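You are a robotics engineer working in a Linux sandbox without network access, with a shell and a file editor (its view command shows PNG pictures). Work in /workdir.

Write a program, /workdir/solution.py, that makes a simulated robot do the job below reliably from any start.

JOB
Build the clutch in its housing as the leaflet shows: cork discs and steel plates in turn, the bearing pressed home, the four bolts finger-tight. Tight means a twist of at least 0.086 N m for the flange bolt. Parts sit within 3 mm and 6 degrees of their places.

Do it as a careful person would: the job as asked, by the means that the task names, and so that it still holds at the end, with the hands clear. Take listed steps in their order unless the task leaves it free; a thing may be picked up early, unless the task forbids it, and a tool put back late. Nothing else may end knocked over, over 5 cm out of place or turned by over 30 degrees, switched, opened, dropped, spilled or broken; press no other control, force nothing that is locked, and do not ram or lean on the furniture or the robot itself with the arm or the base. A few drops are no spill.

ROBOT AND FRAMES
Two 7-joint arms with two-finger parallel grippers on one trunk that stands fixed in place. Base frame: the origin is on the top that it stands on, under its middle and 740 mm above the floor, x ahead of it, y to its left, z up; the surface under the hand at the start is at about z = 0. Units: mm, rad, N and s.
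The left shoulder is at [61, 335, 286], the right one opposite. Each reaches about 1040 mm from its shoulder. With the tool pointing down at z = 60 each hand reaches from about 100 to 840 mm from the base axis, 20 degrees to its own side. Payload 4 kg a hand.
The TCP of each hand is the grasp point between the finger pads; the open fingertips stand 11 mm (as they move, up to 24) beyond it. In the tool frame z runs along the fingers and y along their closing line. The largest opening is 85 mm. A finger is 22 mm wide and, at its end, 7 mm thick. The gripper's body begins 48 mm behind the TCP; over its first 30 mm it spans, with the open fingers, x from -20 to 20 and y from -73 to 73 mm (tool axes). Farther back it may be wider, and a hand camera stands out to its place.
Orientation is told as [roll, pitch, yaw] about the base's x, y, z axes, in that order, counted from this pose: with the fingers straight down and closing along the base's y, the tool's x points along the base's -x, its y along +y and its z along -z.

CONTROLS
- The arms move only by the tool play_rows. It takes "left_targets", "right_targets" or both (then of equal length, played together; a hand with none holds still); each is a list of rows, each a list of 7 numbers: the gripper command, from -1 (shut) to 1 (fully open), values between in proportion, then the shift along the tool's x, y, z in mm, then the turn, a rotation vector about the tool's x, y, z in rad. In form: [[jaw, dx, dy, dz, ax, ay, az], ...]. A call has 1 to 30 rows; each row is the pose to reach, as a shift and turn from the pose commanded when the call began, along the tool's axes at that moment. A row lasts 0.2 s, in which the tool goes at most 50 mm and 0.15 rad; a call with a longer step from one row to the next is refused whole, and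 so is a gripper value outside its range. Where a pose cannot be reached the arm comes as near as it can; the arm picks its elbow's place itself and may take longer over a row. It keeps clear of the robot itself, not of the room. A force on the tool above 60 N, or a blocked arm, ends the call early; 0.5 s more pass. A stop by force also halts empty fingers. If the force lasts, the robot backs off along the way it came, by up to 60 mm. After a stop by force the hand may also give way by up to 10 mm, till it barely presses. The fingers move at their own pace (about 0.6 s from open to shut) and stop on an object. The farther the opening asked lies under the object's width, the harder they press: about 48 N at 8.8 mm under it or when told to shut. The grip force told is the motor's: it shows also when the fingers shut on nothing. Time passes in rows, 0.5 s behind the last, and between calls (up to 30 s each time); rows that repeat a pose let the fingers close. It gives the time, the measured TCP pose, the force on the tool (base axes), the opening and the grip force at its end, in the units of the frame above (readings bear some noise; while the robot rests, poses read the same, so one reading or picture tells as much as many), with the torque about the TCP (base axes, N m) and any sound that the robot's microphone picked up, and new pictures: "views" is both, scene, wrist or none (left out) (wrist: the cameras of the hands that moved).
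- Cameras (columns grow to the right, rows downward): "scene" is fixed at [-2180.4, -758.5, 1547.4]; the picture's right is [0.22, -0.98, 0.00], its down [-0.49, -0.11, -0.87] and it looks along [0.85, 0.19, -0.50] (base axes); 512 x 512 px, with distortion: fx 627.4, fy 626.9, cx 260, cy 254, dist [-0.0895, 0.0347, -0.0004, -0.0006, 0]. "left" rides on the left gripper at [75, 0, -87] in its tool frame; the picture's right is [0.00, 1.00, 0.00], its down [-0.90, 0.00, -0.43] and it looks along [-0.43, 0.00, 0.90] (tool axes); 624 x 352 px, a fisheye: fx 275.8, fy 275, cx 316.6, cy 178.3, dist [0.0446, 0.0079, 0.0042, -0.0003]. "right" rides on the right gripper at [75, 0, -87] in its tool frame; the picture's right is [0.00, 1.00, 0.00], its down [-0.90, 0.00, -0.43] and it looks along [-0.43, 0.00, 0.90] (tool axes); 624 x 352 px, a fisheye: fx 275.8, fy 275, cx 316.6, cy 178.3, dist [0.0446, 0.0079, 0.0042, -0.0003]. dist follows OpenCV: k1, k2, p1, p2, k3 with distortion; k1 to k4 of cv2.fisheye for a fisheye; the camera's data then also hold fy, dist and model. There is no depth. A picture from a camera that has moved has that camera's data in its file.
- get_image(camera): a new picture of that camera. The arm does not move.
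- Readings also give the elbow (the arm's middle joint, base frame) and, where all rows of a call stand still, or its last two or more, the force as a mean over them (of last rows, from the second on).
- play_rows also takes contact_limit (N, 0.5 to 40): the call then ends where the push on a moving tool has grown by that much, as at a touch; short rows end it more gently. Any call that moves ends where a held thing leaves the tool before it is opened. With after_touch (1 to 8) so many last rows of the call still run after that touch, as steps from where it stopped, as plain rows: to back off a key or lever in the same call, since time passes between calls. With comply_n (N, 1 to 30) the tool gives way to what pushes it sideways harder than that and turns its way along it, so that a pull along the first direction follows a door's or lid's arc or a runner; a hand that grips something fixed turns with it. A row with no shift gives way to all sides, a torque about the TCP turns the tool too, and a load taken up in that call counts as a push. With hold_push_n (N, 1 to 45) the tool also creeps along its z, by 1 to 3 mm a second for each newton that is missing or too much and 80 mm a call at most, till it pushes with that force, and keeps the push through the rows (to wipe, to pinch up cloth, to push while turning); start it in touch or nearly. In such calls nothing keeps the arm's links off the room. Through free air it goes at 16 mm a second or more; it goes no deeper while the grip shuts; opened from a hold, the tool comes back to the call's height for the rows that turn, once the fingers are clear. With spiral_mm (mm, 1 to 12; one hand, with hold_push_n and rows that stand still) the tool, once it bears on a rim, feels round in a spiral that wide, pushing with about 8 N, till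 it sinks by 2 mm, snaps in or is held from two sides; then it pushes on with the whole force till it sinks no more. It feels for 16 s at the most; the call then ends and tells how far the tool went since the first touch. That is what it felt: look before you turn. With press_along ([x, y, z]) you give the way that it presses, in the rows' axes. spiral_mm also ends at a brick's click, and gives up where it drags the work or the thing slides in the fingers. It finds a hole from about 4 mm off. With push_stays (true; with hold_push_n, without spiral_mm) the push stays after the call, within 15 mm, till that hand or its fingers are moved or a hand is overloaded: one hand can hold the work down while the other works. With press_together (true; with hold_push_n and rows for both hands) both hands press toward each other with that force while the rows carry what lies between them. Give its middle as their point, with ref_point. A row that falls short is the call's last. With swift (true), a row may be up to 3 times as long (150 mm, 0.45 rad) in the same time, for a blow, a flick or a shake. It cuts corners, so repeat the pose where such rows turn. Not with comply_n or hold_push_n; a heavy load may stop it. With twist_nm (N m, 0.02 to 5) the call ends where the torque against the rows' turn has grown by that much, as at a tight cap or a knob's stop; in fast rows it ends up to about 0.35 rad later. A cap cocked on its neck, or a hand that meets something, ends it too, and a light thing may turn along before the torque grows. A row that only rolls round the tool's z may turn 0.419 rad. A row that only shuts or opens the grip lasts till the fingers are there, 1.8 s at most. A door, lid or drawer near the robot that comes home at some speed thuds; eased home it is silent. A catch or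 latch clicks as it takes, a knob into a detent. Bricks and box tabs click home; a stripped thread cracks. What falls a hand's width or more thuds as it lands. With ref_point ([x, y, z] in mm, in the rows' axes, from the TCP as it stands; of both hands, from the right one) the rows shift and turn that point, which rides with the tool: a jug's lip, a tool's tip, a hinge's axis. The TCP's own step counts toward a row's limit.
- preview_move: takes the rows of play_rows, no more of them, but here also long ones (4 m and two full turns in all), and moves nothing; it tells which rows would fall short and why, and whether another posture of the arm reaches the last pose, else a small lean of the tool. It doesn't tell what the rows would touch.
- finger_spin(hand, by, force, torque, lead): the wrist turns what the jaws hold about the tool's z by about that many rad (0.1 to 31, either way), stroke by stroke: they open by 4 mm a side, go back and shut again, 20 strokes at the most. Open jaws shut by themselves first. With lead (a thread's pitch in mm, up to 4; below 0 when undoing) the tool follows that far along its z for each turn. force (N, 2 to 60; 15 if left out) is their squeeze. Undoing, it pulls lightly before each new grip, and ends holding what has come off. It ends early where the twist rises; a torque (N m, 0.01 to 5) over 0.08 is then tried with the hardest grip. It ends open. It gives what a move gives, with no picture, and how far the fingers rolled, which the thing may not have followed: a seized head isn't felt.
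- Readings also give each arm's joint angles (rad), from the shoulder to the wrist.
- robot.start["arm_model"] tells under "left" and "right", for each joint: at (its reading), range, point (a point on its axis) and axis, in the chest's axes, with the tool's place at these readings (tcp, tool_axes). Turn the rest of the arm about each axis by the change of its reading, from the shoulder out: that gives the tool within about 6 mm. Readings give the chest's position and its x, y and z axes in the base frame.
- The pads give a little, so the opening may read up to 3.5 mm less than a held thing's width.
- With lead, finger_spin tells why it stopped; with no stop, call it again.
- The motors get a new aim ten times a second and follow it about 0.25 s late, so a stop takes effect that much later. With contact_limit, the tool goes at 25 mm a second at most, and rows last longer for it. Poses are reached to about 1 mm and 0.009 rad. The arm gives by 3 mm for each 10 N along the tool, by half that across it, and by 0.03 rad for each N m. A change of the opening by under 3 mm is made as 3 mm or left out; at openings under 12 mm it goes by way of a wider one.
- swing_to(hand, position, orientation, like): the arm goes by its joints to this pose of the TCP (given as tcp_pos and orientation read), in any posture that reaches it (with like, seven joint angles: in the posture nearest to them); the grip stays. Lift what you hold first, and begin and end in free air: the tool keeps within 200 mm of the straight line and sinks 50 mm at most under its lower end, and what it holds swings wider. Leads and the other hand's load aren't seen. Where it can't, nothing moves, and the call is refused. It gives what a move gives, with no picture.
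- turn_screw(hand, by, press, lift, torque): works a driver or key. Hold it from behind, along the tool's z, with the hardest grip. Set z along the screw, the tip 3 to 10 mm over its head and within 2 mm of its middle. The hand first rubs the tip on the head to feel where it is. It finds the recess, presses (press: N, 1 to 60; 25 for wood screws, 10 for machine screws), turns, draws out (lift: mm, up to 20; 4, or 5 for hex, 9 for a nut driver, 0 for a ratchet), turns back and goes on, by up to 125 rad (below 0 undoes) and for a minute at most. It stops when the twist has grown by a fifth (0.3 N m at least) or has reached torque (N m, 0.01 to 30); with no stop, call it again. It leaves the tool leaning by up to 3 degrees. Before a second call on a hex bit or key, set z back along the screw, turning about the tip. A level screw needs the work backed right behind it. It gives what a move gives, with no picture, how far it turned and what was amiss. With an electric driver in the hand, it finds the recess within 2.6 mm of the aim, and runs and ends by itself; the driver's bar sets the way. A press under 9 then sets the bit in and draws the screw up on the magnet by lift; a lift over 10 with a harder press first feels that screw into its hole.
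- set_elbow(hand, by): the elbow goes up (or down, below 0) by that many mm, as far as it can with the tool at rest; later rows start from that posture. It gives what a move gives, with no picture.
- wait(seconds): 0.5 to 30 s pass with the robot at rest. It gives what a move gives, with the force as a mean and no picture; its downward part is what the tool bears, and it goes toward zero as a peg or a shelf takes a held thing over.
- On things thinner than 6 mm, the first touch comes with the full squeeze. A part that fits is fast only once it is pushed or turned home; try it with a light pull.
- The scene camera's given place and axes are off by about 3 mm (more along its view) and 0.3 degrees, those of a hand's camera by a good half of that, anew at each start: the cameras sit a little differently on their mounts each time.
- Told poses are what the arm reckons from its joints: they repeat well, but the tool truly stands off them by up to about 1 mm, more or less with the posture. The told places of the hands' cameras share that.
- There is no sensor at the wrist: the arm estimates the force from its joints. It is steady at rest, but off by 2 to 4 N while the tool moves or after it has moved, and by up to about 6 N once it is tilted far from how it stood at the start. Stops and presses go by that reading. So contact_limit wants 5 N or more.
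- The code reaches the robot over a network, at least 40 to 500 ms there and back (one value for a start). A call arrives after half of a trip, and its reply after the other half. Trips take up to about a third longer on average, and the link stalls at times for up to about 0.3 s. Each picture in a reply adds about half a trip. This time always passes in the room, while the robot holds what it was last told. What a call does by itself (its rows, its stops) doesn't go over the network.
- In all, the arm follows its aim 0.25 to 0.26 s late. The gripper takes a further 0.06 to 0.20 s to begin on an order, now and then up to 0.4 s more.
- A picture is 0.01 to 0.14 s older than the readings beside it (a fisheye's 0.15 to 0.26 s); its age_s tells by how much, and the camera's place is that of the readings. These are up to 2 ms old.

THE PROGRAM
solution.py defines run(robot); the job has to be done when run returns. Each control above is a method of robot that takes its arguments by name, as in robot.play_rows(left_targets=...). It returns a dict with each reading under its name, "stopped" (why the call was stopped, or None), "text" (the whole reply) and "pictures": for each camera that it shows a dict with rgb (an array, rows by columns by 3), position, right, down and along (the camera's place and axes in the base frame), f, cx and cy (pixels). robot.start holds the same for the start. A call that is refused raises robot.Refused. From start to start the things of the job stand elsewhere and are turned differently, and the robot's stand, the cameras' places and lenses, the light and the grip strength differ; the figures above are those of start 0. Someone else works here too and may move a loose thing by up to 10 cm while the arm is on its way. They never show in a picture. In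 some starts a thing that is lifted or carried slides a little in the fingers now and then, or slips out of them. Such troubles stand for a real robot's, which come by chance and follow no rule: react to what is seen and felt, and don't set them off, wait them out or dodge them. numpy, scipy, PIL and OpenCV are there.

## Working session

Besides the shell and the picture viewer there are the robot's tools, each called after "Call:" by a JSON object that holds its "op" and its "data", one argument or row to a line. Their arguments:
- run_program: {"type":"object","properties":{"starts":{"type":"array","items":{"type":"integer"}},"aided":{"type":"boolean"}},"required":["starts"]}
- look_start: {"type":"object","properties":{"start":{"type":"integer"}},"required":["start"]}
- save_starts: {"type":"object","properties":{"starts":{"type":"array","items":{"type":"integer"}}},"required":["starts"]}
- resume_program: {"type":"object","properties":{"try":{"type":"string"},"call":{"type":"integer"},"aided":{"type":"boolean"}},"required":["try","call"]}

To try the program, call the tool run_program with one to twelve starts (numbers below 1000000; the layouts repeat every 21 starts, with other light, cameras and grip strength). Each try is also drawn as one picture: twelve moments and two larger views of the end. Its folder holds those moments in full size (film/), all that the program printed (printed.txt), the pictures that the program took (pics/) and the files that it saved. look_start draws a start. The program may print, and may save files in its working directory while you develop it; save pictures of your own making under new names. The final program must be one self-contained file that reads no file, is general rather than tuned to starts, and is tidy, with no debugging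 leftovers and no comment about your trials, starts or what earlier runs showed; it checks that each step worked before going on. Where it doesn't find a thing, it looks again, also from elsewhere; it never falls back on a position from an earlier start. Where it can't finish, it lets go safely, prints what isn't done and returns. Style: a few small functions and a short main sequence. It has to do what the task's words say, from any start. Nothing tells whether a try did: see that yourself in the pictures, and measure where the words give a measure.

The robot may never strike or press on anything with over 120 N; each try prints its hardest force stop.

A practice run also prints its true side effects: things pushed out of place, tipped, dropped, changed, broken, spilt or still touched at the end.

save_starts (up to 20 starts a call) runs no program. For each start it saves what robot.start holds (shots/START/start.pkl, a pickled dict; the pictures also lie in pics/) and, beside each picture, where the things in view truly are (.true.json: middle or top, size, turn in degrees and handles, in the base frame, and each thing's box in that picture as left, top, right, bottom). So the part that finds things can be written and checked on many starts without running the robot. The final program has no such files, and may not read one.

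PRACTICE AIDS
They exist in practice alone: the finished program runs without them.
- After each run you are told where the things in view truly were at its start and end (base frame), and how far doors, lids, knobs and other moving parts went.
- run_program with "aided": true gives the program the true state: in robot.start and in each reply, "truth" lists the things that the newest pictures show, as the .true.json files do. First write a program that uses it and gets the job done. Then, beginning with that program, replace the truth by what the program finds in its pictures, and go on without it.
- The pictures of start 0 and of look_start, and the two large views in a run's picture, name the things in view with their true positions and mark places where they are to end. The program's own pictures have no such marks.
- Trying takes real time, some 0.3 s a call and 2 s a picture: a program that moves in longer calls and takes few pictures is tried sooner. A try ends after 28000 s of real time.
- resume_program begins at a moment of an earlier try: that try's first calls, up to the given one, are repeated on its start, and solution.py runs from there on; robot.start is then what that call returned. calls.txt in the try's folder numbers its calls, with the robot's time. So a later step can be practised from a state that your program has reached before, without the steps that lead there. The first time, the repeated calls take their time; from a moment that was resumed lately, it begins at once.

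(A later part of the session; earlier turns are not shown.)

```bash
cd /workdir; cat src/a_geometry.py src/b_parts.py src/c_view.py
```

```text
"""Builds the clutch in its housing, step by step as the leaflet shows.

Poses are 4 x 4 matrices in the base frame, in mm. Each part is found by its colour in the hand
cameras' pictures, measured by fitting its edges, carried with a grasp that suits both ends of the
way, and looked at again once it is in.
"""
from bisect import bisect_left
from dataclasses import dataclass
from functools import cache, cached_property
from itertools import islice, product
from operator import itemgetter

import cv2
import numpy as np
from numpy import cos, pi, radians, sin
from numpy.linalg import inv, norm
from scipy import ndimage
from scipy.spatial.transform import Rotation

UP = np.array([0.0, 0.0, 1.0])
first = itemgetter(0)


class Trouble(Exception):
    """A step did not work; it may be tried again."""


# ---------------------------------------------------------------- geometry

def turn(x=0.0, y=0.0, z=0.0):
    """The pose that turns by this rotation vector."""
    pose = np.eye(4)
    pose[:3, :3] = cv2.Rodrigues(np.array([x, y, z], float))[0]
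    return pose


def shift(x=0.0, y=0.0, z=0.0):
    pose = np.eye(4)
    pose[:3, 3] = x, y, z
    return pose


def moved(pose, points):
    return np.asarray(points, float) @ pose[:3, :3].T + pose[:3, 3]


def rotvec(pose):
    return Rotation.from_matrix(pose[:3, :3]).as_rotvec()


def motion(step, about):
    """The motion that turns by step[3:] about a point and shifts by step[:3], in base axes."""
    return shift(*(about + step[:3])) @ turn(*step[3:]) @ shift(*-about)


def step_between(start, end):
    return np.r_[end[:3, 3] - start[:3, 3], rotvec(end @ inv(start))]


def straight(start, end, pace, turning):
    """Poses on the straight way from start to end, at most pace mm and turning rad apart."""
    step = step_between(start, end)
    count = int(max(norm(step[:3]) / pace, norm(step[3:]) / turning)) + 1
    return [motion(step * k / count, start[:3, 3]) @ start for k in range(1, count + 1)]


def unit(vectors):
    return vectors / (norm(vectors, axis=-1, keepdims=True) + 1e-12)


def around(count, start=0.0):
    return start + np.arange(count) * 2 * pi / count


def wrapped(angle):
    return (angle + pi) % (2 * pi) - pi


def lean(pose):
    return np.arccos(np.clip(pose[2, 2], -1, 1))


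def leaning(toward, by):
    """The turn that leans z toward this bearing and keeps y level."""
    return turn(z=toward) @ turn(y=by)


def gap(a, b):
    """The level distance between points."""
    return norm(np.asarray(a)[..., :2] - np.asarray(b)[..., :2], axis=-1)


def lattice(*axes):
    """All points whose coordinates are taken from the axes."""
    return np.stack(np.meshgrid(*axes, indexing='ij'), -1).astype(float)


def block(low, high, spacing):
    """Points that fill a box."""
    return lattice(*[np.linspace(a, b, int(abs(b - a) / spacing) + 2) for a, b in zip(low, high)]).reshape(-1, 3)


DOWN = turn(y=pi)


def tool_axes(yaw, pitch=0.0):
    """The tool pointing down, its camera looking toward yaw; pitch swings the fingers that way."""
    return turn(z=yaw) @ turn(y=-pitch) @ DOWN


# ---------------------------------------------------------------- the parts

def arc(radius, z, angles=None, at=(0, 0)):
    """Points on a level circle, each with its tangent."""
    a = around(max(20, int(radius * 1.3))) if angles is None else np.ravel(angles)
    return np.c_[at[0] + radius * cos(a), at[1] + radius * sin(a), z + 0 * a, -sin(a), cos(a), 0 * a]


def line(start, end, count):
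    start, end = np.array(start, float), np.array(end, float)
    points = start + (np.arange(count)[:, None] + 0.5) / count * (end - start)
    return np.c_[points, np.tile(unit(end - start), (count, 1))]


def placed(pose, edges):
    return np.c_[moved(pose, edges[:, :3]), edges[:, 3:] @ pose[:3, :3].T]


def repeated(count, *edges):
    """The edges, repeated evenly round the z axis."""
    return np.vstack([placed(turn(z=a), np.vstack(edges)) for a in around(count)])


@dataclass
class Grip:
    """A place where the pads can take a part."""
    frame: np.ndarray    # between the pads, with y along their closing line
    width: float
    depths: tuple        # how far the fingertips may reach past it, by preference
    cost: float = 0
    pitches: tuple = tuple(range(-165, 181, 15))   # how the tool may lean about that line, in degrees
    offsets: tuple = (0, 4, -4, 8.5, -8.5)         # how far from the pads' middle it may lie


@dataclass(eq=False)
class Kind:
    """A kind of part, standing on its origin the way it is built in."""
    name: str
    colour: str
    face: tuple          # the ring that shows its colour from above: inner radius, outer radius, height
    tubes: list          # its body: inner radius, outer radius, bottom, top, and x, y where off the axis
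    edges: list          # points on its sharp edges, with tangents
    grips: list = ()
    folds: int = 0       # how many ways round it fits; 0 for any
    sides: list = ()     # the tubes whose walls make its outline
    rests: tuple = ((0, 0),)   # how it lies still: its lean, and its roll about its own axis, in degrees

    def __post_init__(self):
        self.tubes = np.array([tuple(tube) + (0, 0)[:6 - len(tube)] for tube in self.tubes], float)
        self.edges = np.vstack(self.edges)
        self.rests = [turn(y=by) @ turn(z=roll) for by, roll in radians(self.rests)]
        self.radius, self.height = self.tubes[:, 1].max(), self.tubes[:, 3].max()
        self.small = self.radius < 12
        self.by_outline = bool(self.sides) and self.colour != 'black'   # told by the outline of its colour alone
        self.colours = [self.colour] + ['wood'] * (self.colour in ('gold', 'cork'))
        self.body = np.vstack([arc(r, z, around(int(r * 2) + 6), at)[:, :3] for inner, outer, bottom, top, *at in self.tubes
                               for r, z in block((inner, bottom, 0), (outer, top, 0), 3.5)[::2, :2]])

    def distance(self, points):
        """About how far points in the part's frame lie outside it; below 0 inside."""
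        inner, outer, bottom, top, x, y = self.tubes.T
        r = np.hypot(points[..., :1] - x, points[..., 1:2] - y)
        z = points[..., 2:]
        radial = np.maximum(r - outer, np.where(inner > 0, inner - r, -outer))
        return np.maximum(radial, np.maximum(z - top, bottom - z)).min(-1)

    def outline(self, eye):
        """The edges, and the walls' outlines as seen from eye in the part's frame."""
        walls = [self.edges]
        for _, radius, bottom, top, _, _ in self.tubes[list(self.sides)]:
            spread = np.arccos(radius / max(np.hypot(*eye[:2]), radius))
            for a in np.arctan2(eye[1], eye[0]) + np.array([-spread, spread] if spread else []):
                at = radius * cos(a), radius * sin(a)
                walls.append(line((*at, bottom + 1), (*at, top - 1), int(min(8, (top - bottom) / 1.6))))
        return np.vstack(walls)

    def resting(self, axes, point):
        """The pose with these axes in which the part stands on the level of the point, its middle over it."""
        return shift(*point) @ shift(*-moved(axes, (0, 0, self.height / 2))[:2],
                                     -moved(axes, self.body)[:, 2].min()) @ axes


def by_wall(angle, radius, z, width):
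    """Grips on a ring's wall, with the camera on either side; both corners of a pad reach past the ring."""
    return [Grip(turn(z=angle) @ shift(radius, 0, z) @ turn(z=side), width,
                 z + 11 * abs(np.tan(radians(pitch))) + np.array([3.5, 2]), 0.03 * abs(pitch), (pitch,), (0,))
            for side, pitch in product((pi / 2, -pi / 2), range(-18, 19, 6))]


def by_corner(angle, radius, z, width):
    """Grips with one corner of each pad, which alone catch a thin ring that lies on something flat."""
    return [Grip(turn(z=angle) @ shift(radius, 0, z) @ turn(z=side), width, (z - 0.7,), 1.5, (25 * sign,), (9 * sign,))
            for side, sign in product((pi / 2, -pi / 2), (1, -1))]


def by_ends(length, roll=0.0):
    return Grip(shift(z=length / 2) @ turn(z=roll) @ turn(x=pi / 2), length, (3.5, 2.5), 1)


POSTS = [(24 * cos(a), 24 * sin(a)) for a in radians([45, 225, 135, 315])]
WALL = radians(np.linspace(9, 36, 6))

HOUSING = Kind(
    'housing', 'red', (68, 79, 8),
    [(56, 61.5, 34, 68), (0, 66, 0, 34), (0, 8, 34, 62), (0, 94, 0, 8)] + [(0, 22, 0, 8, *at) for at in product((-66, 66), repeat=2)],
    [repeated(8, arc(61.5, 68, WALL), arc(57.5, 68, WALL)), repeated(4, line((80, -78, 8), (80, 78, 8), 18))], folds=4)
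WASHER = Kind(
    'thrust washer', 'gold', (12, 19, 4), [(11, 20, 0, 4)], [arc(r, z) for r in (11.1, 19.9) for z in (0.1, 3.9)],
    [Grip(shift(z=2), 40, (3.5, 2))])
CENTRE = Kind(
    'clutch centre', 'steel', (0, 54, 5),
    [(8, 54, 0, 4.5), (33, 37, 0, 27), (8, 15, 0, 23)] + [(3, 5, 0, 54, *at) for at in POSTS],
    [arc(53.6, 4.5), arc(32.7, 27), arc(36.8, 27), arc(15, 23)] + [arc(3, 54, at=at) for at in POSTS],
    [Grip(turn(z=pi / 4) @ shift(z=44), 58, (10, 7))], folds=4)
CORK = Kind(
    'cork disc', 'cork', (44, 54, 3), [(43.5, 55, 0, 3)],
    [arc(43.5, 3), repeated(8, arc(55, 3, radians(np.linspace(10, 35, 5))), line((61, -5, 2.5), (61, 5, 2.5), 3),
                            line((56, 6, 2.5), (60.5, 6, 2.5), 2), line((56, -6, 2.5), (60.5, -6, 2.5), 2))],
    by_wall(0, 51.5, 1.5, 19) + by_wall(0.34, 48.7, 1.5, 13) + by_wall(-0.34, 48.7, 1.5, 13)
    + by_corner(pi / 8, 49.2, 1.5, 12), folds=8)
STEEL = Kind(
    'steel plate', 'steel', (41, 53, 2), [(37.5, 54, 0, 2)],
    [arc(54, 2), repeated(16, arc(41, 2, radians([-2, 2])), arc(37.5, 2, radians([8.5, 14])),
                          line((38.5, 3.6, 2), (40, 3.6, 2), 1), line((38.5, -3.6, 2), (40, -3.6, 2), 1))],
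    by_wall(0, 45, 1, 18) + by_corner(pi / 16, 45.7, 1, 17), folds=16)
PLATE = Kind(
    'spring plate', 'steel', (0, 54, 8), [(6, 55, 0, 8), (11, 14.5, 8, 18)],
    [arc(55, 8), arc(14.5, 18), arc(12, 18)] + [arc(5.35, 8, at=at) for at in POSTS],
    [Grip(shift(z=13), 29, (3.5, 2.5))], folds=4)
BEARING = Kind(
    'bearing', 'blue', (6, 10, 9), [(0, 11, 0, 9)], [arc(9.6, 9, around(28)), arc(6.3, 9), arc(10.9, 0.5)],
    [Grip(shift(z=7), 22, (3.5, 2.5))])
PIN = Kind(
    'lifter pin', 'black', (0, 6, 11), [(0, 6.8, 8, 17), (0, 3.8, 1, 8), (0, 2.8, 0, 1)],
    [arc(6.7, 16.9), arc(6.7, 8), arc(3.75, 1), arc(2.8, 0)],
    [Grip(shift(z=12.5), 13.6, (3.5, 2.5)), by_ends(17)], sides=[0, 1], rests=((0, 0), (68, 0), (90, 0), (180, 0)))
SPRING = Kind(
    'spring', 'green', (0, 8, 12), [(0, 8.4, 0, 24)], [arc(8.4, 0.3), arc(8.4, 23.7)],
    [Grip(shift(z=19), 16.8, (7, 5)), by_ends(24)], sides=[0], rests=((0, 0), (90, 0)))
BOLT = Kind(
    'flange bolt', 'gold', (0, 7, 15), [(0, 9.5, 14, 15.8), (0, 2.9, 1.3, 14), (0, 6, 15.8, 23.8), (0, 1.9, 0, 1.3)],
    [arc(9.4, 14.1, around(28)), arc(9.4, 15.6, around(28)), arc(1.9, 0.1, around(10)), arc(2.85, 1.4, around(10)),
     repeated(6, line((-3.46, 6, 23.8), (3.46, 6, 23.8), 3), line((6.9, 0, 17), (6.9, 0, 23.3), 3))],
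    [Grip(shift(z=19.8), 12, (2.5, 1.8), 0.8), *[Grip(shift(z=14.9) @ turn(z=roll), 19, (5, 3.5)) for roll in (0, pi / 6)],
     by_ends(23.8), by_ends(23.8, pi / 6)],
    folds=6, sides=[1], rests=((106.4, 0), (112, 30), (180, 0)))


@dataclass(eq=False)
class Thing:
    kind: Kind
    pose: np.ndarray
    score: float = 0.0

    def distance(self, points):
        return self.kind.distance(moved(inv(self.pose), points))

    def meets(self, shape):
        """Whether it meets any of these balls (x, y, z, radius)."""
        near = shape[norm(shape[:, :3] - self.middle, axis=1) - shape[:, 3] < self.kind.radius + self.kind.height / 2]
        return len(near) > 0 and (self.distance(near[:, :3]) < near[:, 3]).any()

    def apart_from(self, other):
        offset = (self.middle - other.middle) * (1, 1, 0.2 if self.kind.small else 1)
        twins = self.kind is other.kind and norm(offset) < (8 if self.kind.small else 4)
        return not twins and (other.distance(self.body) < -1).mean() < 0.15

    @property
    def middle(self):
        return moved(self.pose, (0, 0, self.kind.height / 2))

    @property
    def body(self):
        return moved(self.pose, self.kind.body)


# ---------------------------------------------------------------- pictures

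MOUNT = shift(75, 0, -87.3) @ turn(y=-radians(25.5)) @ turn(z=pi / 2)
PAD_EDGES = np.vstack([edge for s in (1, -1) for edge in (
    line((11, s * 49.4, -25), (11, s * 49.4, -1), 8), line((11, s * 44.2, -25), (11, s * 44.2, 7), 8),
    line((11, s * 44.5, -25.8), (11, s * 48.2, -25.8), 4), line((11, s * 42.8, 8.1), (11, s * 44.2, 8.1), 3),
    line((-11, s * 42.8, -13), (-11, s * 42.8, 8), 8), line((-7, s * 42.55, 11.3), (7, s * 42.55, 11.3), 6))])
# Blocks that make a finger: half its width, its thickness, and from where to where behind its tip.
FINGER = ((11, 7, 0, 38), (7.5, 10.5, 6.5, 10), (7.5, 13, 10, 38), (15, 19, 38, 46), (19, 34, 46, 95))
BARE = -2
# How high things of a colour stand; its shades, as logarithms of red / green, blue / green and green against the bench's.
COLOURS = {'bench': (BARE, (0, 0, -0.3)), 'shadow': (BARE, (0, 0, -1.1)),
           'steel': (18, (0.15, -0.13, 0.35)), 'black': (17, (0.13, -0.08, -0.7)),
           'cork': (15, (0.36, -0.3, 0)), 'wood': (12, (0.36, -0.5, 0.3)), 'gold': (20, (0.36, -0.76, 0)),
           'green': (25, (-0.24, -0.42, -0.4)), 'red': (21, (0.9, -0.15, -0.5)),
           'blue': (10, (-0.08, 0.17, -0.3), (0.09, 0.05, 0.5))}
DOT, DISC = (cv2.getStructuringElement(cv2.MORPH_ELLIPSE, (size, size)) for size in (5, 11))


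def tip(opening):
    """How far the fingertips stand beyond the TCP."""
    return np.sqrt(57.0 ** 2 - (opening / 2 - 5.6) ** 2) - 32.6


def finger_distance(points, opening):
    """About how far points in the tool's frame lie outside the fingers."""
    x, y, behind = np.abs(points[..., 0]), np.abs(points[..., 1]) - opening / 2, tip(opening) - points[..., 2]
    return np.min([np.max([x - half, y - thick, -y, start - behind], 0) for half, thick, start, _ in FINGER], 0)


class View:
    """A hand camera's picture, with where the camera and the fingers were."""

    def __init__(self, picture, tool, opening, mount, bench):
        self.picture, self.tool, self.opening, self.mount, self.bench = picture, tool, opening, mount, bench
        self.pose = tool @ mount
        self.eye = self.pose[:3, 3]
        self.focal = np.array([picture['f'], picture['fy']])
        self.centre = np.array([picture['cx'], picture['cy']])
        self.bend = np.r_[np.array(picture['dist'])[::-1], 1]
        self.rgb = cv2.GaussianBlur(np.asarray(picture['rgb'], np.float32), (0, 0), 0.6)
        self.size = np.array(self.rgb.shape[1::-1])
        self.masks, self.contrasts = {}, {}

    def from_tool(self):
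        """The same view in the tool's frame."""
        return View(self.picture, np.eye(4), self.opening, self.mount, self.bench)

    def project(self, points):
        p = (points - self.eye) @ self.pose[:3, :3]
        r = np.hypot(p[..., 0], p[..., 1]) + 1e-9
        angle = np.arctan2(r, p[..., 2])
        return self.centre + self.focal * p[..., :2] * (angle * np.polyval(self.bend, angle ** 2) / r)[..., None]

    def nearest(self, pixels):
        """The rows and columns nearest to the pixels; the picture's border for those outside it."""
        whole = np.clip(np.rint(pixels), 0, self.size - 1).astype(int)
        return whole[..., 1], whole[..., 0]

    def read(self, image, points):
        return image[self.nearest(self.project(points))]

    @cached_property
    def blind(self):
        """The pixels that show the fingers or lie at the picture's border."""
        blind = np.array(norm(lattice(*map(np.arange, self.size)) - self.centre, axis=-1).T > 300, np.uint8, order='C')
        blind[:3] = blind[-25:] = blind[:, :3] = blind[:, -3:] = 1
        for (half, thick, start, end), side in product(FINGER, (-1, 1)):
            inner = self.opening / 2
            corners = block((-half, side * inner, tip(self.opening) - start),
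                            (half, side * (inner + thick), tip(self.opening) - end), 10)
            pixels = np.rint(self.project(moved(self.tool, corners))).astype(np.int32)
            cv2.fillConvexPoly(blind, cv2.convexHull(pixels), 1)
        return cv2.dilate(blind, np.ones((5, 5))) > 0

    @cached_property
    def colours(self):
        """For each pixel, the number of its colour; -1 where the view is blind."""
        red, green, blue = cv2.split(np.log((self.rgb + 8) / (self.bench + 8)).astype(np.float32))
        misses = [np.min([(red - green - r) ** 2 + (blue - green - b) ** 2 + (0.12 * (green - g)) ** 2
                          for r, b, g in shades], 0) for _, *shades in COLOURS.values()]
        return np.where(self.blind, -1, np.argmin(misses, 0)).astype(np.int8)

    def showing(self, *colours):
        return np.isin(self.colours, [list(COLOURS).index(colour) for colour in colours])

    def mask(self, kind):
        """The pixels that show the colour of a kind of part, with small holes filled."""
        if kind not in self.masks:
            same = self.showing(*kind.colours).astype(np.float32)
            if kind.colour == 'black':   # glare and shadow count in part, and thin shadows do not count
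                same += 0.9 * self.showing('steel', 'shadow')
                self.masks[kind] = cv2.morphologyEx(cv2.morphologyEx(same, cv2.MORPH_CLOSE, DOT), cv2.MORPH_OPEN, DOT)
            else:
                self.masks[kind] = cv2.morphologyEx(same, cv2.MORPH_CLOSE, DISC)
        return self.masks[kind]

    def contrast(self, kind):
        """For eight directions, how much the picture changes at every pixel; or the mask, for a part told by outline."""
        key = kind if kind and kind.by_outline else None
        if key not in self.contrasts:
            soft = cv2.GaussianBlur(60 * self.mask(key) if key else self.rgb, (0, 0), 1.3 if key else 0.8)
            dx, dy = (np.atleast_3d(cv2.Sobel(soft, -1, *order)) / 3 for order in ((1, 0), (0, 1)))
            change = np.array([norm(dx * cos(a) + dy * sin(a), axis=-1) for a in around(16)[:8]], np.float32)
            self.contrasts[key] = np.sqrt(np.minimum(change, 70))
        return self.contrasts[key]

    def silhouette(self, thing):
        """The pixels that the thing covers."""
        image = np.zeros(self.rgb.shape[:2], np.uint8)
        for _, radius, bottom, top, *at in thing.kind.tubes:
            rims = np.vstack([arc(radius, z, at=at)[:, :3] for z in (bottom, top)])
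            pixels = np.rint(8 * self.project(moved(thing.pose, rims))).astype(np.int32)
            cv2.fillConvexPoly(image, cv2.convexHull(pixels), 1, shift=3)
        return image

    def sees(self, points, things=()):
        """Which of the points are in the picture and hidden by neither the fingers nor the things."""
        pixels = self.project(points)
        clear = (np.abs(pixels - self.size / 2) < self.size / 2 - 4).all(-1) & (norm(pixels - self.centre, axis=-1) < 300)
        ray = unit(self.eye - points)[:, None]
        for thing in things:
            steps = np.r_[1:8:0.7, 8:70:1.8][:, None]
            clear[clear] = thing.distance(points[clear, None] + steps * ray[clear]).min(1) > -0.35
        steps = np.minimum(np.r_[70:140:2.0][:, None], norm(points - self.eye, axis=1)[:, None, None] - 1.5)
        return clear & (finger_distance(moved(inv(self.tool), self.eye - steps * ray), self.opening).min(1) > 0.4)

    def edges_of(self, thing, others=()):
        """The thing's edges that the view shows."""
        edges = placed(thing.pose, thing.kind.outline(moved(inv(thing.pose), self.eye)))
        if thing.kind.by_outline:
            behind = edges[:, None, :3] + np.r_[1:28:0.7][:, None] * unit(edges[:, :3] - self.eye)[:, None]
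            edges = edges[thing.distance(behind).min(1) > -0.35]
        return edges[self.sees(edges[:, :3], {thing, *others})]

    def across(self, edges):
        """The edge points' pixels, and the directions across the edges there."""
        pixels = self.project(edges[:, :3])
        along = unit(self.project(edges[:, :3] + 0.05 * edges[:, 3:]) - pixels)
        return pixels, along[:, ::-1] * (-1, 1)

    def directions(self, edges):
        """Which of the eight directions runs across each edge."""
        normal = self.across(edges)[1]
        return np.rint(np.arctan2(normal[:, 1], normal[:, 0]) * 8 / pi).astype(int) % 8

    def match(self, edges, offsets, kind=None):
        """For each offset of the edges, how well they then lie on the picture's."""
        rows, columns = self.nearest(self.project(edges[:, :3] + offsets[:, None]))
        return self.contrast(kind)[self.directions(edges), rows, columns].sum(1) / max(len(edges), 15)

    def ridges(self, points):
        """For eight directions, how plainly an edge runs across that direction at each point."""
        sharp = np.clip(self.contrast(None) - np.roll(self.contrast(None), 4, 0), 0, 4) * ~self.blind
        rows, columns = self.nearest(self.project(points))
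        return np.array([cv2.dilate(np.uint8(8 * image), np.ones((3, 3)))[rows, columns] for image in sharp])

    def find_edges(self, edges, reach):
        """For each edge point, how many pixels off the picture's edge lies, and how strong that is."""
        pixels, normal = self.across(edges)
        steps = np.arange(-reach - 1.5, reach + 1.51, 0.5)
        at = (pixels[:, None] + steps[:, None] * normal[:, None]).T[::-1]
        profile = np.array([ndimage.map_coordinates(self.rgb[..., k], at, order=1, mode='nearest') for k in range(3)]).T
        slope = norm(profile[:, 4:] - profile[:, :-4], axis=-1)
        before, here, after, steps = slope[:, :-2], slope[:, 1:-1], slope[:, 2:], steps[3:-3]
        peaks = np.where((here >= before) & (here >= after), np.sqrt(here) * np.exp(-0.5 * (steps / reach) ** 2), 0)
        best = np.arange(len(edges)), peaks.argmax(1)
        between = (after - before)[best] / (2 * (2 * here - before - after)[best] + 1e-6)
        return steps[best[1]] + 0.5 * np.clip(between, -1, 1), np.where(peaks[best] > 0, here[best], 0)

    def pull(self, edges, reach, about):
        """Rows (Jacobian | offset | weight) for the step about a point that lays the edges on the picture's."""
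        points = edges[:, :3]
        pixels, normal = self.across(edges)
        offset, strength = self.find_edges(edges, reach)
        slope = np.stack([((self.project(points + d) - pixels) * normal).sum(1) for d in np.eye(3) * 0.01], 1) * 100
        return np.c_[slope, np.cross(points - about, slope), offset, np.clip(strength / 20 - 0.3, 0, 1) ** 2]


def robust_step(rows, reach, off, give):
    """The step that best meets the pulls, while off + step stays within about give."""
    slopes, offset, weight = rows[:, :6], rows[:, 6], rows[:, 7]
    step, stiffness = np.zeros(6), np.array(give, float) ** -2
    for _ in range(5):
        trusted = slopes.T * weight / (1 + ((offset - slopes @ step) / (0.3 * reach)) ** 2)
        step = np.linalg.solve(trusted @ slopes + np.diag(stiffness), trusted @ offset - off * stiffness)
    return step


def fit_together(things, views, others, give, reaches=(4, 3, 2, 1.5, 1.5)):
    """The motion that lays the things' edges on the views', and the share of them that then lie there."""
    step, about = np.zeros(6), things[0].middle
    for reach in (*reaches, None):
        there = [Thing(thing.kind, motion(step, about) @ thing.pose) for thing in things]
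        edges = [np.vstack([view.edges_of(thing, [*there, *others]) for thing in there]) for view in views]
        if reach:
            rows = np.vstack([view.pull(seen, reach, about + step[:3]) for view, seen in zip(views, edges)])
            step = step + robust_step(rows, reach, step, give)
    offset, strength = np.hstack([view.find_edges(seen, 1.5) for view, seen in zip(views, edges)])
    return motion(step, about), ((np.abs(offset) < 0.9) & (strength > 9)).sum() / max(len(offset), 15)


def fit(thing, views, others, give, reaches=(4, 3, 2, 1.5, 1.5)):
    change, score = fit_together([thing], views, others, give, reaches)
    return Thing(thing.kind, change @ thing.pose, score)


def calibrated(pictures):
    """Where a camera truly sits on its hand, told from the open fingers; and the bench's colour in it."""
    pixels = np.array([picture['rgb'] for picture in pictures], np.float32)
    red, green, blue = np.moveaxis(pixels, -1, 0)
    bench = np.median(pixels[(blue > 1.1 * red) & (blue > 0.95 * green) & (blue > 50)], 0)
    view = View({**pictures[0], 'rgb': 255 * (np.median(pixels, 0) / 255) ** 0.6}, np.eye(4), 85, MOUNT, bench)
    offsets = block((-5, -5, -5), (5, 5, 5), 0.5)
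    step = np.r_[offsets[view.match(PAD_EDGES, offsets).argmax()], 0, 0, 0]
    for reach in (2, 1.5, 1.5, 1.5):
        rows = view.pull(placed(motion(step, 0 * UP), PAD_EDGES), reach, step[:3])
        step = step + robust_step(rows, reach, step, (10, 10, 10, 0.004, 0.004, 0.004))
    return inv(motion(step, 0 * UP)) @ MOUNT, bench
```

```bash
cd /workdir; cat src/d_find.py src/e_arm.py
```

```text
# ---------------------------------------------------------------- finding and measuring

CELL = 2.0
FIXED = 1e-3
RAILS, CROSSBARS, CLUTCH_TOP = 12, 6, 68.5   # the heights of the racks and of the spring plate once it is in
TILTS = [np.eye(4)] + [turn(0.16 * cos(a), 0.16 * sin(a)) for a in around(6)]


def shown(view, points, *colours):
    """Which of the points show one of the colours."""
    return view.read(view.showing(*colours), points)


def spots(kind, views, cells, levels):
    """The points over the cells where the views show the kind's colour in its shape: (match, point), best first."""
    inner, outer, _ = kind.face
    steps = CELL * np.arange(-(outer // CELL) - 5, outer // CELL + 6)
    r = norm(lattice(steps, steps), axis=-1)
    face, rim = (r >= inner) & (r <= outer), (abs(r - outer - 7) <= 2) | (abs(r - inner + 9) <= 3)

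    def match(view, z):
        colours = view.read(view.colours, cells + z * UP)
        same = colours == list(COLOURS).index(kind.colour)
        alike = view.read(view.mask(kind), cells + z * UP) == 1 if kind.small else same
        return (cv2.filter2D(same.astype(np.float32), -1, face / face.sum())
                - cv2.filter2D((alike | (colours < 0)).astype(np.float32), -1, rim / rim.sum())).clip(0)

    matches = np.array([np.sort([match(view, z) for view in views], 0)[-2:].mean(0) for z in levels])
    best, points = matches.max(0), cells + np.array(levels)[matches.argmax(0)][..., None] * UP
    found = []
    peaks = (best > 0.08) & (best == ndimage.maximum_filter(best, 7))
    for value, point in sorted(zip(best[peaks], points[peaks]), key=lambda spot: -spot[0]):
        if all(gap(point, other) > min(1.6 * kind.radius, 40) for _, other in found):
            found.append((value, point))
    return found


def by_rims(kind, point, views):
    """The poses of a large part's face near the point, leaning any way, at which its rims best lie on the views' edges."""
    margin, size, corner = 29, (110, 110, 48), np.r_[point[:2] - 55 * CELL, 0]
    ridges = [view.ridges(corner + CELL * lattice(*[np.arange(-margin, n + margin) for n in size])) for view in views]
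    rims = np.vstack([arc(radius, top, around(int(radius / 3) + 6))
                      for *radii, _, top, aside, _ in kind.tubes for radius in radii if radius > 10 and not aside])
    guesses, found = [], []
    for axes in [leaning(a, by) for by in np.arange(0, 1.2, 0.12) for a in around(int(50 * sin(by)) + 1)]:
        edges, total = placed(axes @ shift(z=-kind.face[2]), rims), np.zeros(size, np.uint16)
        for view, ridge in zip(views, ridges):
            cells = np.rint(edges[:, :3] / CELL).astype(int) + margin
            for direction, (i, j, k) in zip(view.directions(placed(shift(*point), edges)), cells):
                total += ridge[direction, i:i + size[0], j:j + size[1], k:k + size[2]]
        guesses.append((total.max(), shift(*corner + CELL * np.array(np.unravel_index(total.argmax(), size))) @ axes))
    for _, pose in sorted(guesses, key=first, reverse=True):
        if all(norm(pose[:3, 3] - other[:3, 3]) > 10 for other in found):
            found.append(pose)
    return found[:8]


def orientations(kind):
    """The ways in which a loose part may be turned."""
    if kind.sides:
        return [leaning(a, by) for by in radians(range(0, 91 if kind is SPRING else 181, 15))
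                for a in around(int(20 * sin(by)) + 1)]
    yaws = around(96)[:96 // kind.folds] if kind.folds else [0]
    return [tilt @ turn(z=yaw) for yaw in yaws for tilt in (TILTS[:1] if kind is HOUSING else TILTS)]


def likeness(thing, views, others=()):
    """How well the part's colour in the views covers its face, or agrees with its silhouette."""
    kind = thing.kind
    if kind.sides:
        both = either = 0
        for view in views:
            inside = view.silhouette(thing)
            near = (cv2.dilate(inside, DISC) > 0) & ~view.blind
            both += np.minimum(inside, view.mask(kind))[near].sum()
            either += np.maximum(inside, view.mask(kind) == 1)[near].sum()
        return both / max(either, 100)
    inner, outer, z = kind.face
    points = moved(thing.pose, np.vstack([arc(r, z)[:, :3] for r in np.linspace(inner + 1, outer - 1, 3)]))
    hits = np.hstack([shown(view, points[view.sees(points, [thing, *others])], *kind.colours) for view in views])
    return hits.sum() / max(len(hits), 15)


def merit(thing, views, others):
    return thing.score + (5 if thing.kind.by_outline else 1) * likeness(thing, views, others)


def at_rest(thing, rest, views, others):
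    """The thing, laid in this way on the nearest level on which such a part lies, and fitted there."""
    kind, pose = thing.kind, thing.pose
    toward = np.arctan2(pose[1, 2], pose[0, 2])
    axes = turn(z=toward) @ (rest if kind.small else inv(leaning(toward, lean(pose))) @ shift(*-pose[:3, 3]) @ pose)
    bottom = thing.middle[2] - moved(kind.resting(axes, 0 * UP), (0, 0, kind.height / 2))[2]
    levels = [(0, 4.5), (RAILS, 2.5 * (kind in (CORK, STEEL))), (CLUTCH_TOP, 6 * kind.small)]
    level = next((level for level, within in levels if abs(max(bottom, 0) - level) < within), bottom)
    guess = Thing(kind, kind.resting(axes, (*thing.middle[:2], level)))
    return fit(guess, views, others, (3, 3, 2 if level == bottom else FIXED, FIXED, FIXED, 0.2), (2, 1.5, 1.5))


def best_guesses(kind, poses, offsets, views):
    """The part in each of the poses, shifted by the offset at which it best matches the views; the best first."""
    guesses = []
    for pose in poses:
        matches = sum(view.match(view.edges_of(Thing(kind, pose)), offsets, kind) for view in views)
        guesses.append(Thing(kind, shift(*offsets[matches.argmax()]) @ pose, matches.max()))
    return sorted(guesses, key=lambda guess: -guess.score)


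def measure(kind, face, views, others):
    """The part whose coloured face has roughly this pose, fitted to the views."""
    offsets = lattice(*[np.arange(-2.4, 2.5, 1.2)] * 2, np.arange(-6, 6.1, 1.5)).reshape(-1, 3)
    poses = [face @ axes @ shift(z=-kind.face[2]) for axes in orientations(kind)]
    guesses = best_guesses(kind, poses, offsets, views)
    reaches = (2, 1.5, 1.5) if kind.small else (4, 3, 2, 1.5, 1.5)
    free = [fit(guess, views, others, (3, 3, 3, 0.1, 0.1, 0.1), reaches) for guess in guesses[:5]]
    rested = []
    for rest in kind.rests:
        starts = [thing for thing in free if abs(lean(thing.pose) - lean(rest)) < 0.3][:3]
        starts += [guess for guess in guesses if abs(lean(guess.pose) - lean(rest)) < 0.15][:2]
        rested += [at_rest(thing, rest, views, others) for thing in starts]

    def worth(thing):
        plausible = (thing in rested) * (1 + kind.small * (thing.body[:, 2].min() < 1))
        return merit(thing, views, others) + (0.3 if kind.small else 0.12) * plausible

    thing = max(rested + [thing for thing in free if thing.body[:, 2].min() > -1], key=worth)
    if kind.small and thing not in rested:
        toward = np.arctan2(thing.pose[1, 2], thing.pose[0, 2])
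        thing.pose = shift(*thing.pose[:3, 3]) @ leaning(toward, lean(thing.pose))
    if kind is WASHER:
        thing.pose = thing.pose @ turn(z=wood_bearing(thing, views, -8) - pi / 2)
    return thing


def in_fingers(load, view):
    """A large held part, fitted to a view in the tool's frame: where it is thought to be, unless it has plainly slid."""
    edges, guesses = view.edges_of(load), []
    offsets = lattice(np.arange(-6, 6.1), [0], np.arange(-3, 8.1)).reshape(-1, 3)
    for pitch, yaw in product(np.linspace(-0.3, 0.3, 11), np.linspace(-0.09, 0.09, 5)):
        change = motion(np.array([0, 0, 0, 0, pitch, yaw]), (tip(view.opening) - 3) * UP)
        matches = view.match(placed(change, edges), offsets)
        guesses.append((matches.max(), Thing(load.kind, shift(*offsets[matches.argmax()]) @ change @ load.pose)))
    stayed, slid = (fit(guess, [view], [], (2, 2, 2, 0.08, 0.08, 0.08)) for guess in (load, max(guesses, key=first)[1]))
    return slid if slid.score > stayed.score + 0.08 else stayed


def over_seat(home, rise, views, others):
    """The part as it lies at its seat, or a large one up to so far above it; None if it is not there."""
    best = seated = fit(home, views, others, (0.5, 0.5, 2, 0.02, 0.02, 0.04), (3, 2, 1.5, 1.5))
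    if home.kind is PIN:   # its plain top hides the bearing's bore and inner ring
        top = moved(seated.pose, np.vstack([arc(radius, PIN.height)[:, :3] for radius in (1, 3, 4.5)]))
        plain = all(np.log(view.read(view.rgb, top) + 8).std(0).max() < 0.22 for view in views)
        return seated if plain and likeness(seated, views) > 0.55 else None
    if home.kind is SPRING:   # its post shows through it, and once round that it slides home by itself
        return home if seated.score > 0.4 and likeness(seated, views) > 0.38 else None
    if not home.kind.small:
        offsets = lattice([-1.5, 0, 1.5], [-1.5, 0, 1.5], np.arange(3, rise + 4, 1.5)).reshape(-1, 3)
        guesses = best_guesses(home.kind, [home.pose @ tilt for tilt in TILTS], offsets, views)[:3]
        hanging = [fit(guess, views, others, (2, 2, 2, 0.08, 0.08, 0.08), (3, 2, 1.5, 1.5)) for guess in guesses]
        best = max([seated, *hanging], key=lambda thing: merit(thing, views, others) + 0.05 * (thing is seated))
    return best if convincing(best, views, others) else None


def wood_bearing(thing, views, z):
    """On which two sides of its middle wood lies under the thing: along the washer's board, across a ring's rails."""
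    angles = around(48)
    wood = sum(shown(view, moved(thing.pose, arc(31, z, angles)[:, :3]), 'wood', 'cork', 'gold') for view in views)
    return np.angle(wood @ np.exp(2j * angles)) / 2


def convincing(thing, views, others):
    """Whether both the edges and the colours speak for the thing."""
    colours = likeness(thing, views, others)
    return thing.score > 0.4 and colours > 0.45 and thing.score + colours > 1.12


def clutter(views, thing):
    """A function that tells up to what height other things may stand at points, by the colours there."""
    images = []
    for view in views:
        heights = np.array([colour[0] for colour in COLOURS.values()] + [26], np.float32)[view.colours]
        for point in np.vstack([thing.body, moved(thing.pose, thing.kind.edges[:, :3])]):
            radius = 2.8 * view.focal[0] / norm(point - view.eye)
            cv2.circle(heights, np.rint(view.project(point)).astype(int).tolist(), round(radius), BARE, -1)
        images.append(cv2.dilate(cv2.erode(heights, np.ones((4, 4))), np.ones((6, 6))))
    on_rack = bool(views) and thing.kind is STEEL and abs(thing.pose[2, 3] - RAILS) < 2
    rack = inv(thing.pose @ turn(z=wood_bearing(thing, views, 0) if on_rack else 0))

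    def heights_at(points):
        heights = np.min([view.read(image, points) for view, image in zip(views, images)] or [BARE], 0)
        return np.where(on_rack and (heights == RAILS) & (abs(moved(rack, points)[..., 0]) < 22), CROSSBARS, heights)

    return heights_at


def bench_and_leaflet(views, cells):
    """The cells where loose parts may lie; the frame of the leaflet's foot, and half its width."""
    bare = np.any([shown(view, cells, 'bench', 'shadow') for view in views], 0).astype(np.uint8)
    _, labels, stats, _ = cv2.connectedComponentsWithStats(cv2.morphologyEx(bare, cv2.MORPH_OPEN, np.ones((9, 9))))
    left, top, width, height, _ = stats[1 + stats[1:, 4].argmax()]
    bench = np.zeros(bare.shape, bool)
    bench[top + 5:top + height - 5, left + 5:left + width - 5] = True
    covered = (bench & (bare == 0) & (cells[..., 0] > 400)).astype(np.uint8)
    covered = cv2.morphologyEx(covered, cv2.MORPH_OPEN, np.ones((62, 62)))
    if not covered.any():
        raise Trouble('the leaflet was not found')
    corners = cv2.boxPoints(cv2.minAreaRect(cells[covered > 0][:, :2].astype(np.float32)))
    right, left = sorted(sorted(corners, key=lambda corner: corner[0])[:2], key=lambda corner: corner[1])
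    foot = shift(*(left + right) / 2) @ turn(z=np.arctan2(right[0] - left[0], left[1] - right[1]))
    half = norm(left - right) / 2
    local = moved(inv(foot), cells)
    return bench & ((local[..., 0] < -3) | (np.abs(local[..., 1]) > half + 3)), foot, half


# ---------------------------------------------------------------- the arms

SHOULDER = np.array([60.0, 330.0, 285.8])
UPPER_ARM, FOREARM, WRIST = 420.8, 314.3, 309.5
JOINT_LIMITS = np.array([2.95, 2.1, 2.95, 2.47, 2.95, 1.97, 2.85])
OPEN = 85.0


def balls(points, radius):
    return np.c_[points, np.full(len(points), radius)]


def lowest(shape):
    return (shape[:, 2] - shape[:, 3]).min()


def strain(joints):
    """A cost that grows toward the joints' stops and as the arm stretches."""
    return 0.5 * ((joints / JOINT_LIMITS) ** 6).sum() + max(0, 1 - joints[3])


@cache
def hand_balls(opening):
    """Balls (x, y, z, radius) in the tool's frame that fill the fingers, the gripper and its camera."""
    end, knuckles = tip(opening), 62 + opening / 8
    fingers = [balls(block((-half, side * opening / 2, end - start), (half, side * (opening / 2 + thick), end - stop),
                           4.5 if stop < 40 else 12), 0.5 if stop < 40 else 3)
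               for (half, thick, start, stop), side in product(FINGER, (-1, 1))]
    return np.vstack([*fingers, balls(block((-20, -knuckles, -95), (20, knuckles, -55), 18), 4),
                      balls(block((-45, -25, -125), (95, 25, -80), 18), 9),
                      balls(block((0, 0, -WRIST), (0, 0, -120), 30)[::4], 48)])


class Arm:
    """One arm with its gripper and camera."""

    def __init__(self, robot, side):
        self.robot, self.side, self.reply = robot, side, robot.start
        self.sign = 1 if side == 'left' else -1
        self.mirror = np.diag([1.0, self.sign, 1.0, 1.0])
        self.rest = shift(60, self.sign * 660, 330) @ tool_axes(-self.sign * pi / 2)
        self.middle = self.posture(shift(380, self.sign * 330, 330) @ tool_axes(pi))
        self.asked = OPEN
        self.optics = None   # the camera's true mount, and the bench's colour in it
        self.load = None     # the thing that the fingers took, in the tool's frame
        self.span = 0        # its width between them
        self.mishaps = []    # joint angles at which a try failed
        self.heard = ''

    def reading(self, name):
        return np.array(self.reply[f'{self.side}_{name}'], float)

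    @property
    def pose(self):
        roll, pitch, yaw = self.reading('orientation')
        return shift(*self.reading('tcp_pos')) @ turn(z=yaw) @ turn(y=pitch) @ turn(x=roll) @ DOWN

    @property
    def joints(self):
        return self.reading('joint angles')

    @property
    def opening(self):
        return float(self.reading('grip_width'))

    @property
    def holds(self):
        return abs(self.opening + 1 - self.span) < 4 and 'left the tool' not in (self.reply.get('stopped') or '')

    @property
    def carried(self):
        return Thing(self.load.kind, self.pose @ self.load.pose)

    @property
    def resting(self):
        return gap(self.pose[:3, 3], self.rest[:3, 3]) < 20

    def links(self, joints):
        """The frames of the elbow, the wrist and the tool at these joint angles."""
        elbow = shift(*SHOULDER) @ turn(z=-joints[0]) @ turn(y=joints[1]) @ turn(z=joints[2]) @ shift(z=UPPER_ARM)
        wrist = elbow @ turn(y=joints[3]) @ shift(z=FOREARM)
        tool = wrist @ turn(z=joints[4]) @ turn(y=joints[5]) @ turn(z=joints[6] - pi) @ shift(z=WRIST)
        return self.mirror @ np.array([elbow, wrist, tool]) @ self.mirror

    def posture(self, tool, like=None):
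        """Joint angles for a tool pose, the elbow up, or near to given angles; None if out of reach."""
        tool = self.mirror @ tool @ self.mirror
        wrist = tool[:3, 3] - WRIST * tool[:3, 2] - SHOULDER
        bend = np.arccos(np.clip((wrist @ wrist - UPPER_ARM ** 2 - FOREARM ** 2) / (2 * UPPER_ARM * FOREARM), -1, 1))
        rise = np.arccos(unit(wrist)[2]) - np.arctan2(FOREARM * sin(bend), UPPER_ARM + FOREARM * cos(bend))
        bearing = np.arctan2(wrist[1], wrist[0])
        hand = turn(y=-rise - bend) @ turn(z=-bearing) @ tool @ turn(z=pi)
        angles = np.array([-bearing, rise, 0, bend, np.arctan2(hand[1, 2], hand[0, 2]),
                           np.arccos(min(hand[2, 2], 1)), np.arctan2(hand[2, 1], -hand[2, 0])])
        flipped = np.r_[angles[:4], wrapped(angles[4] + pi), -angles[5], wrapped(angles[6] + pi)]
        options = [q for q in (angles, flipped) if (abs(q) < JOINT_LIMITS).all() and min(bend, angles[5]) > 0.3
                   and (like is None or abs(q - like).max() < 1.2)]
        return min(options, key=lambda q: abs(q[4]), default=None)

    def shape(self, tool, joints=None, opening=None):
        """Balls that fill the hand at this pose, what it holds, and the forearm at these joint angles."""
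        parts = [hand_balls(round(self.opening if opening is None else opening))]
        if self.load:
            parts.append(balls(self.load.body[::3], 1.5))
        shape = np.vstack(parts)
        shape[:, :3] = moved(tool, shape[:, :3])
        return shape if joints is None else np.vstack([shape, self.forearm(joints)])

    def forearm(self, joints):
        return balls(np.linspace(*self.links(joints)[:2, :3, 3], 7), 55)

    def raised(self, tool, height):
        """The tool pose, lifted until no part of the hand or its load is under that height."""
        return shift(z=max(0, height - lowest(self.shape(tool, None, 10)))) @ tool

    def call(self, control, **arguments):
        """Runs a control; tells whether nothing stopped it."""
        self.reply = control(**arguments)
        self.heard += ''.join(row for row in self.reply['text'].splitlines() if 'heard' in row)
        if self.load and 'left the tool' in (self.reply['stopped'] or ''):
            raise Trouble(f'the {self.load.kind.name} slipped out')
        return not self.reply['stopped']

    def play(self, poses, **options):
        """Plays tool poses that are given in the tool's own frame."""
        jaw = float(np.clip(2 * self.asked / OPEN - 1, -1, 1))
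        rows = [[jaw, *pose[:3, 3].tolist(), *rotvec(pose).tolist()] for pose in poses]
        return self.call(self.robot.play_rows, **{f'{self.side}_targets': rows}, **options)

    def move(self, target, pace=45.0, **options):
        """Goes straight to the target by pace mm a row; tells whether nothing stopped it."""
        start = self.pose
        step = step_between(start, target)
        if norm(step[:3]) < 0.2 and norm(step[3:]) < 0.004:
            return True
        poses = straight(start, target, max(pace, norm(step[:3]) / 28), 0.13)
        return self.play([inv(start) @ pose for pose in poses + poses[-1:]], **options)

    def reach(self, target, pace=45.0, within=2.5):
        """Goes straight to the target, and corrects until the readings say that it is there."""
        for _ in range(4):
            if not self.move(target, pace):
                raise Trouble(f"the {self.side} arm was stopped: {self.reply['stopped']}")
            miss = step_between(self.pose, target)
            miss = max(norm(miss[:3]), 50 * norm(miss[3:]))
            if miss < within:
                return
        if miss > 2.5:
            raise Trouble(f'the {self.side} arm fell short')

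    def swing(self, joints, target=None, splits=3):
        """Goes by the joints, in halves where the whole way bends too far."""
        target = self.links(joints)[2] if target is None else target
        angles = Rotation.from_matrix((target @ DOWN)[:3, :3]).as_euler('xyz')
        try:
            if not self.call(self.robot.swing_to, hand=self.side, position=target[:3, 3].tolist(),
                             orientation=angles.tolist(), like=joints.tolist()):
                raise Trouble(f"the {self.side} arm was stopped: {self.reply['stopped']}")
        except self.robot.Refused as refusal:
            if not splits:
                raise Trouble(f'the {self.side} arm found no way: {refusal}')
            self.swing((self.joints + joints) / 2, None, splits - 1)
            self.swing(joints, target, splits - 1)

    def grip(self, opening):
        opening = min(opening, OPEN)
        if opening != self.asked:
            self.asked = opening
            self.play([np.eye(4)] * 2)

    def picture(self):
        return self.robot.get_image(camera=self.side)['pictures'][self.side]

    def look(self):
        return View(self.picture(), self.pose, self.opening, *self.optics)
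```

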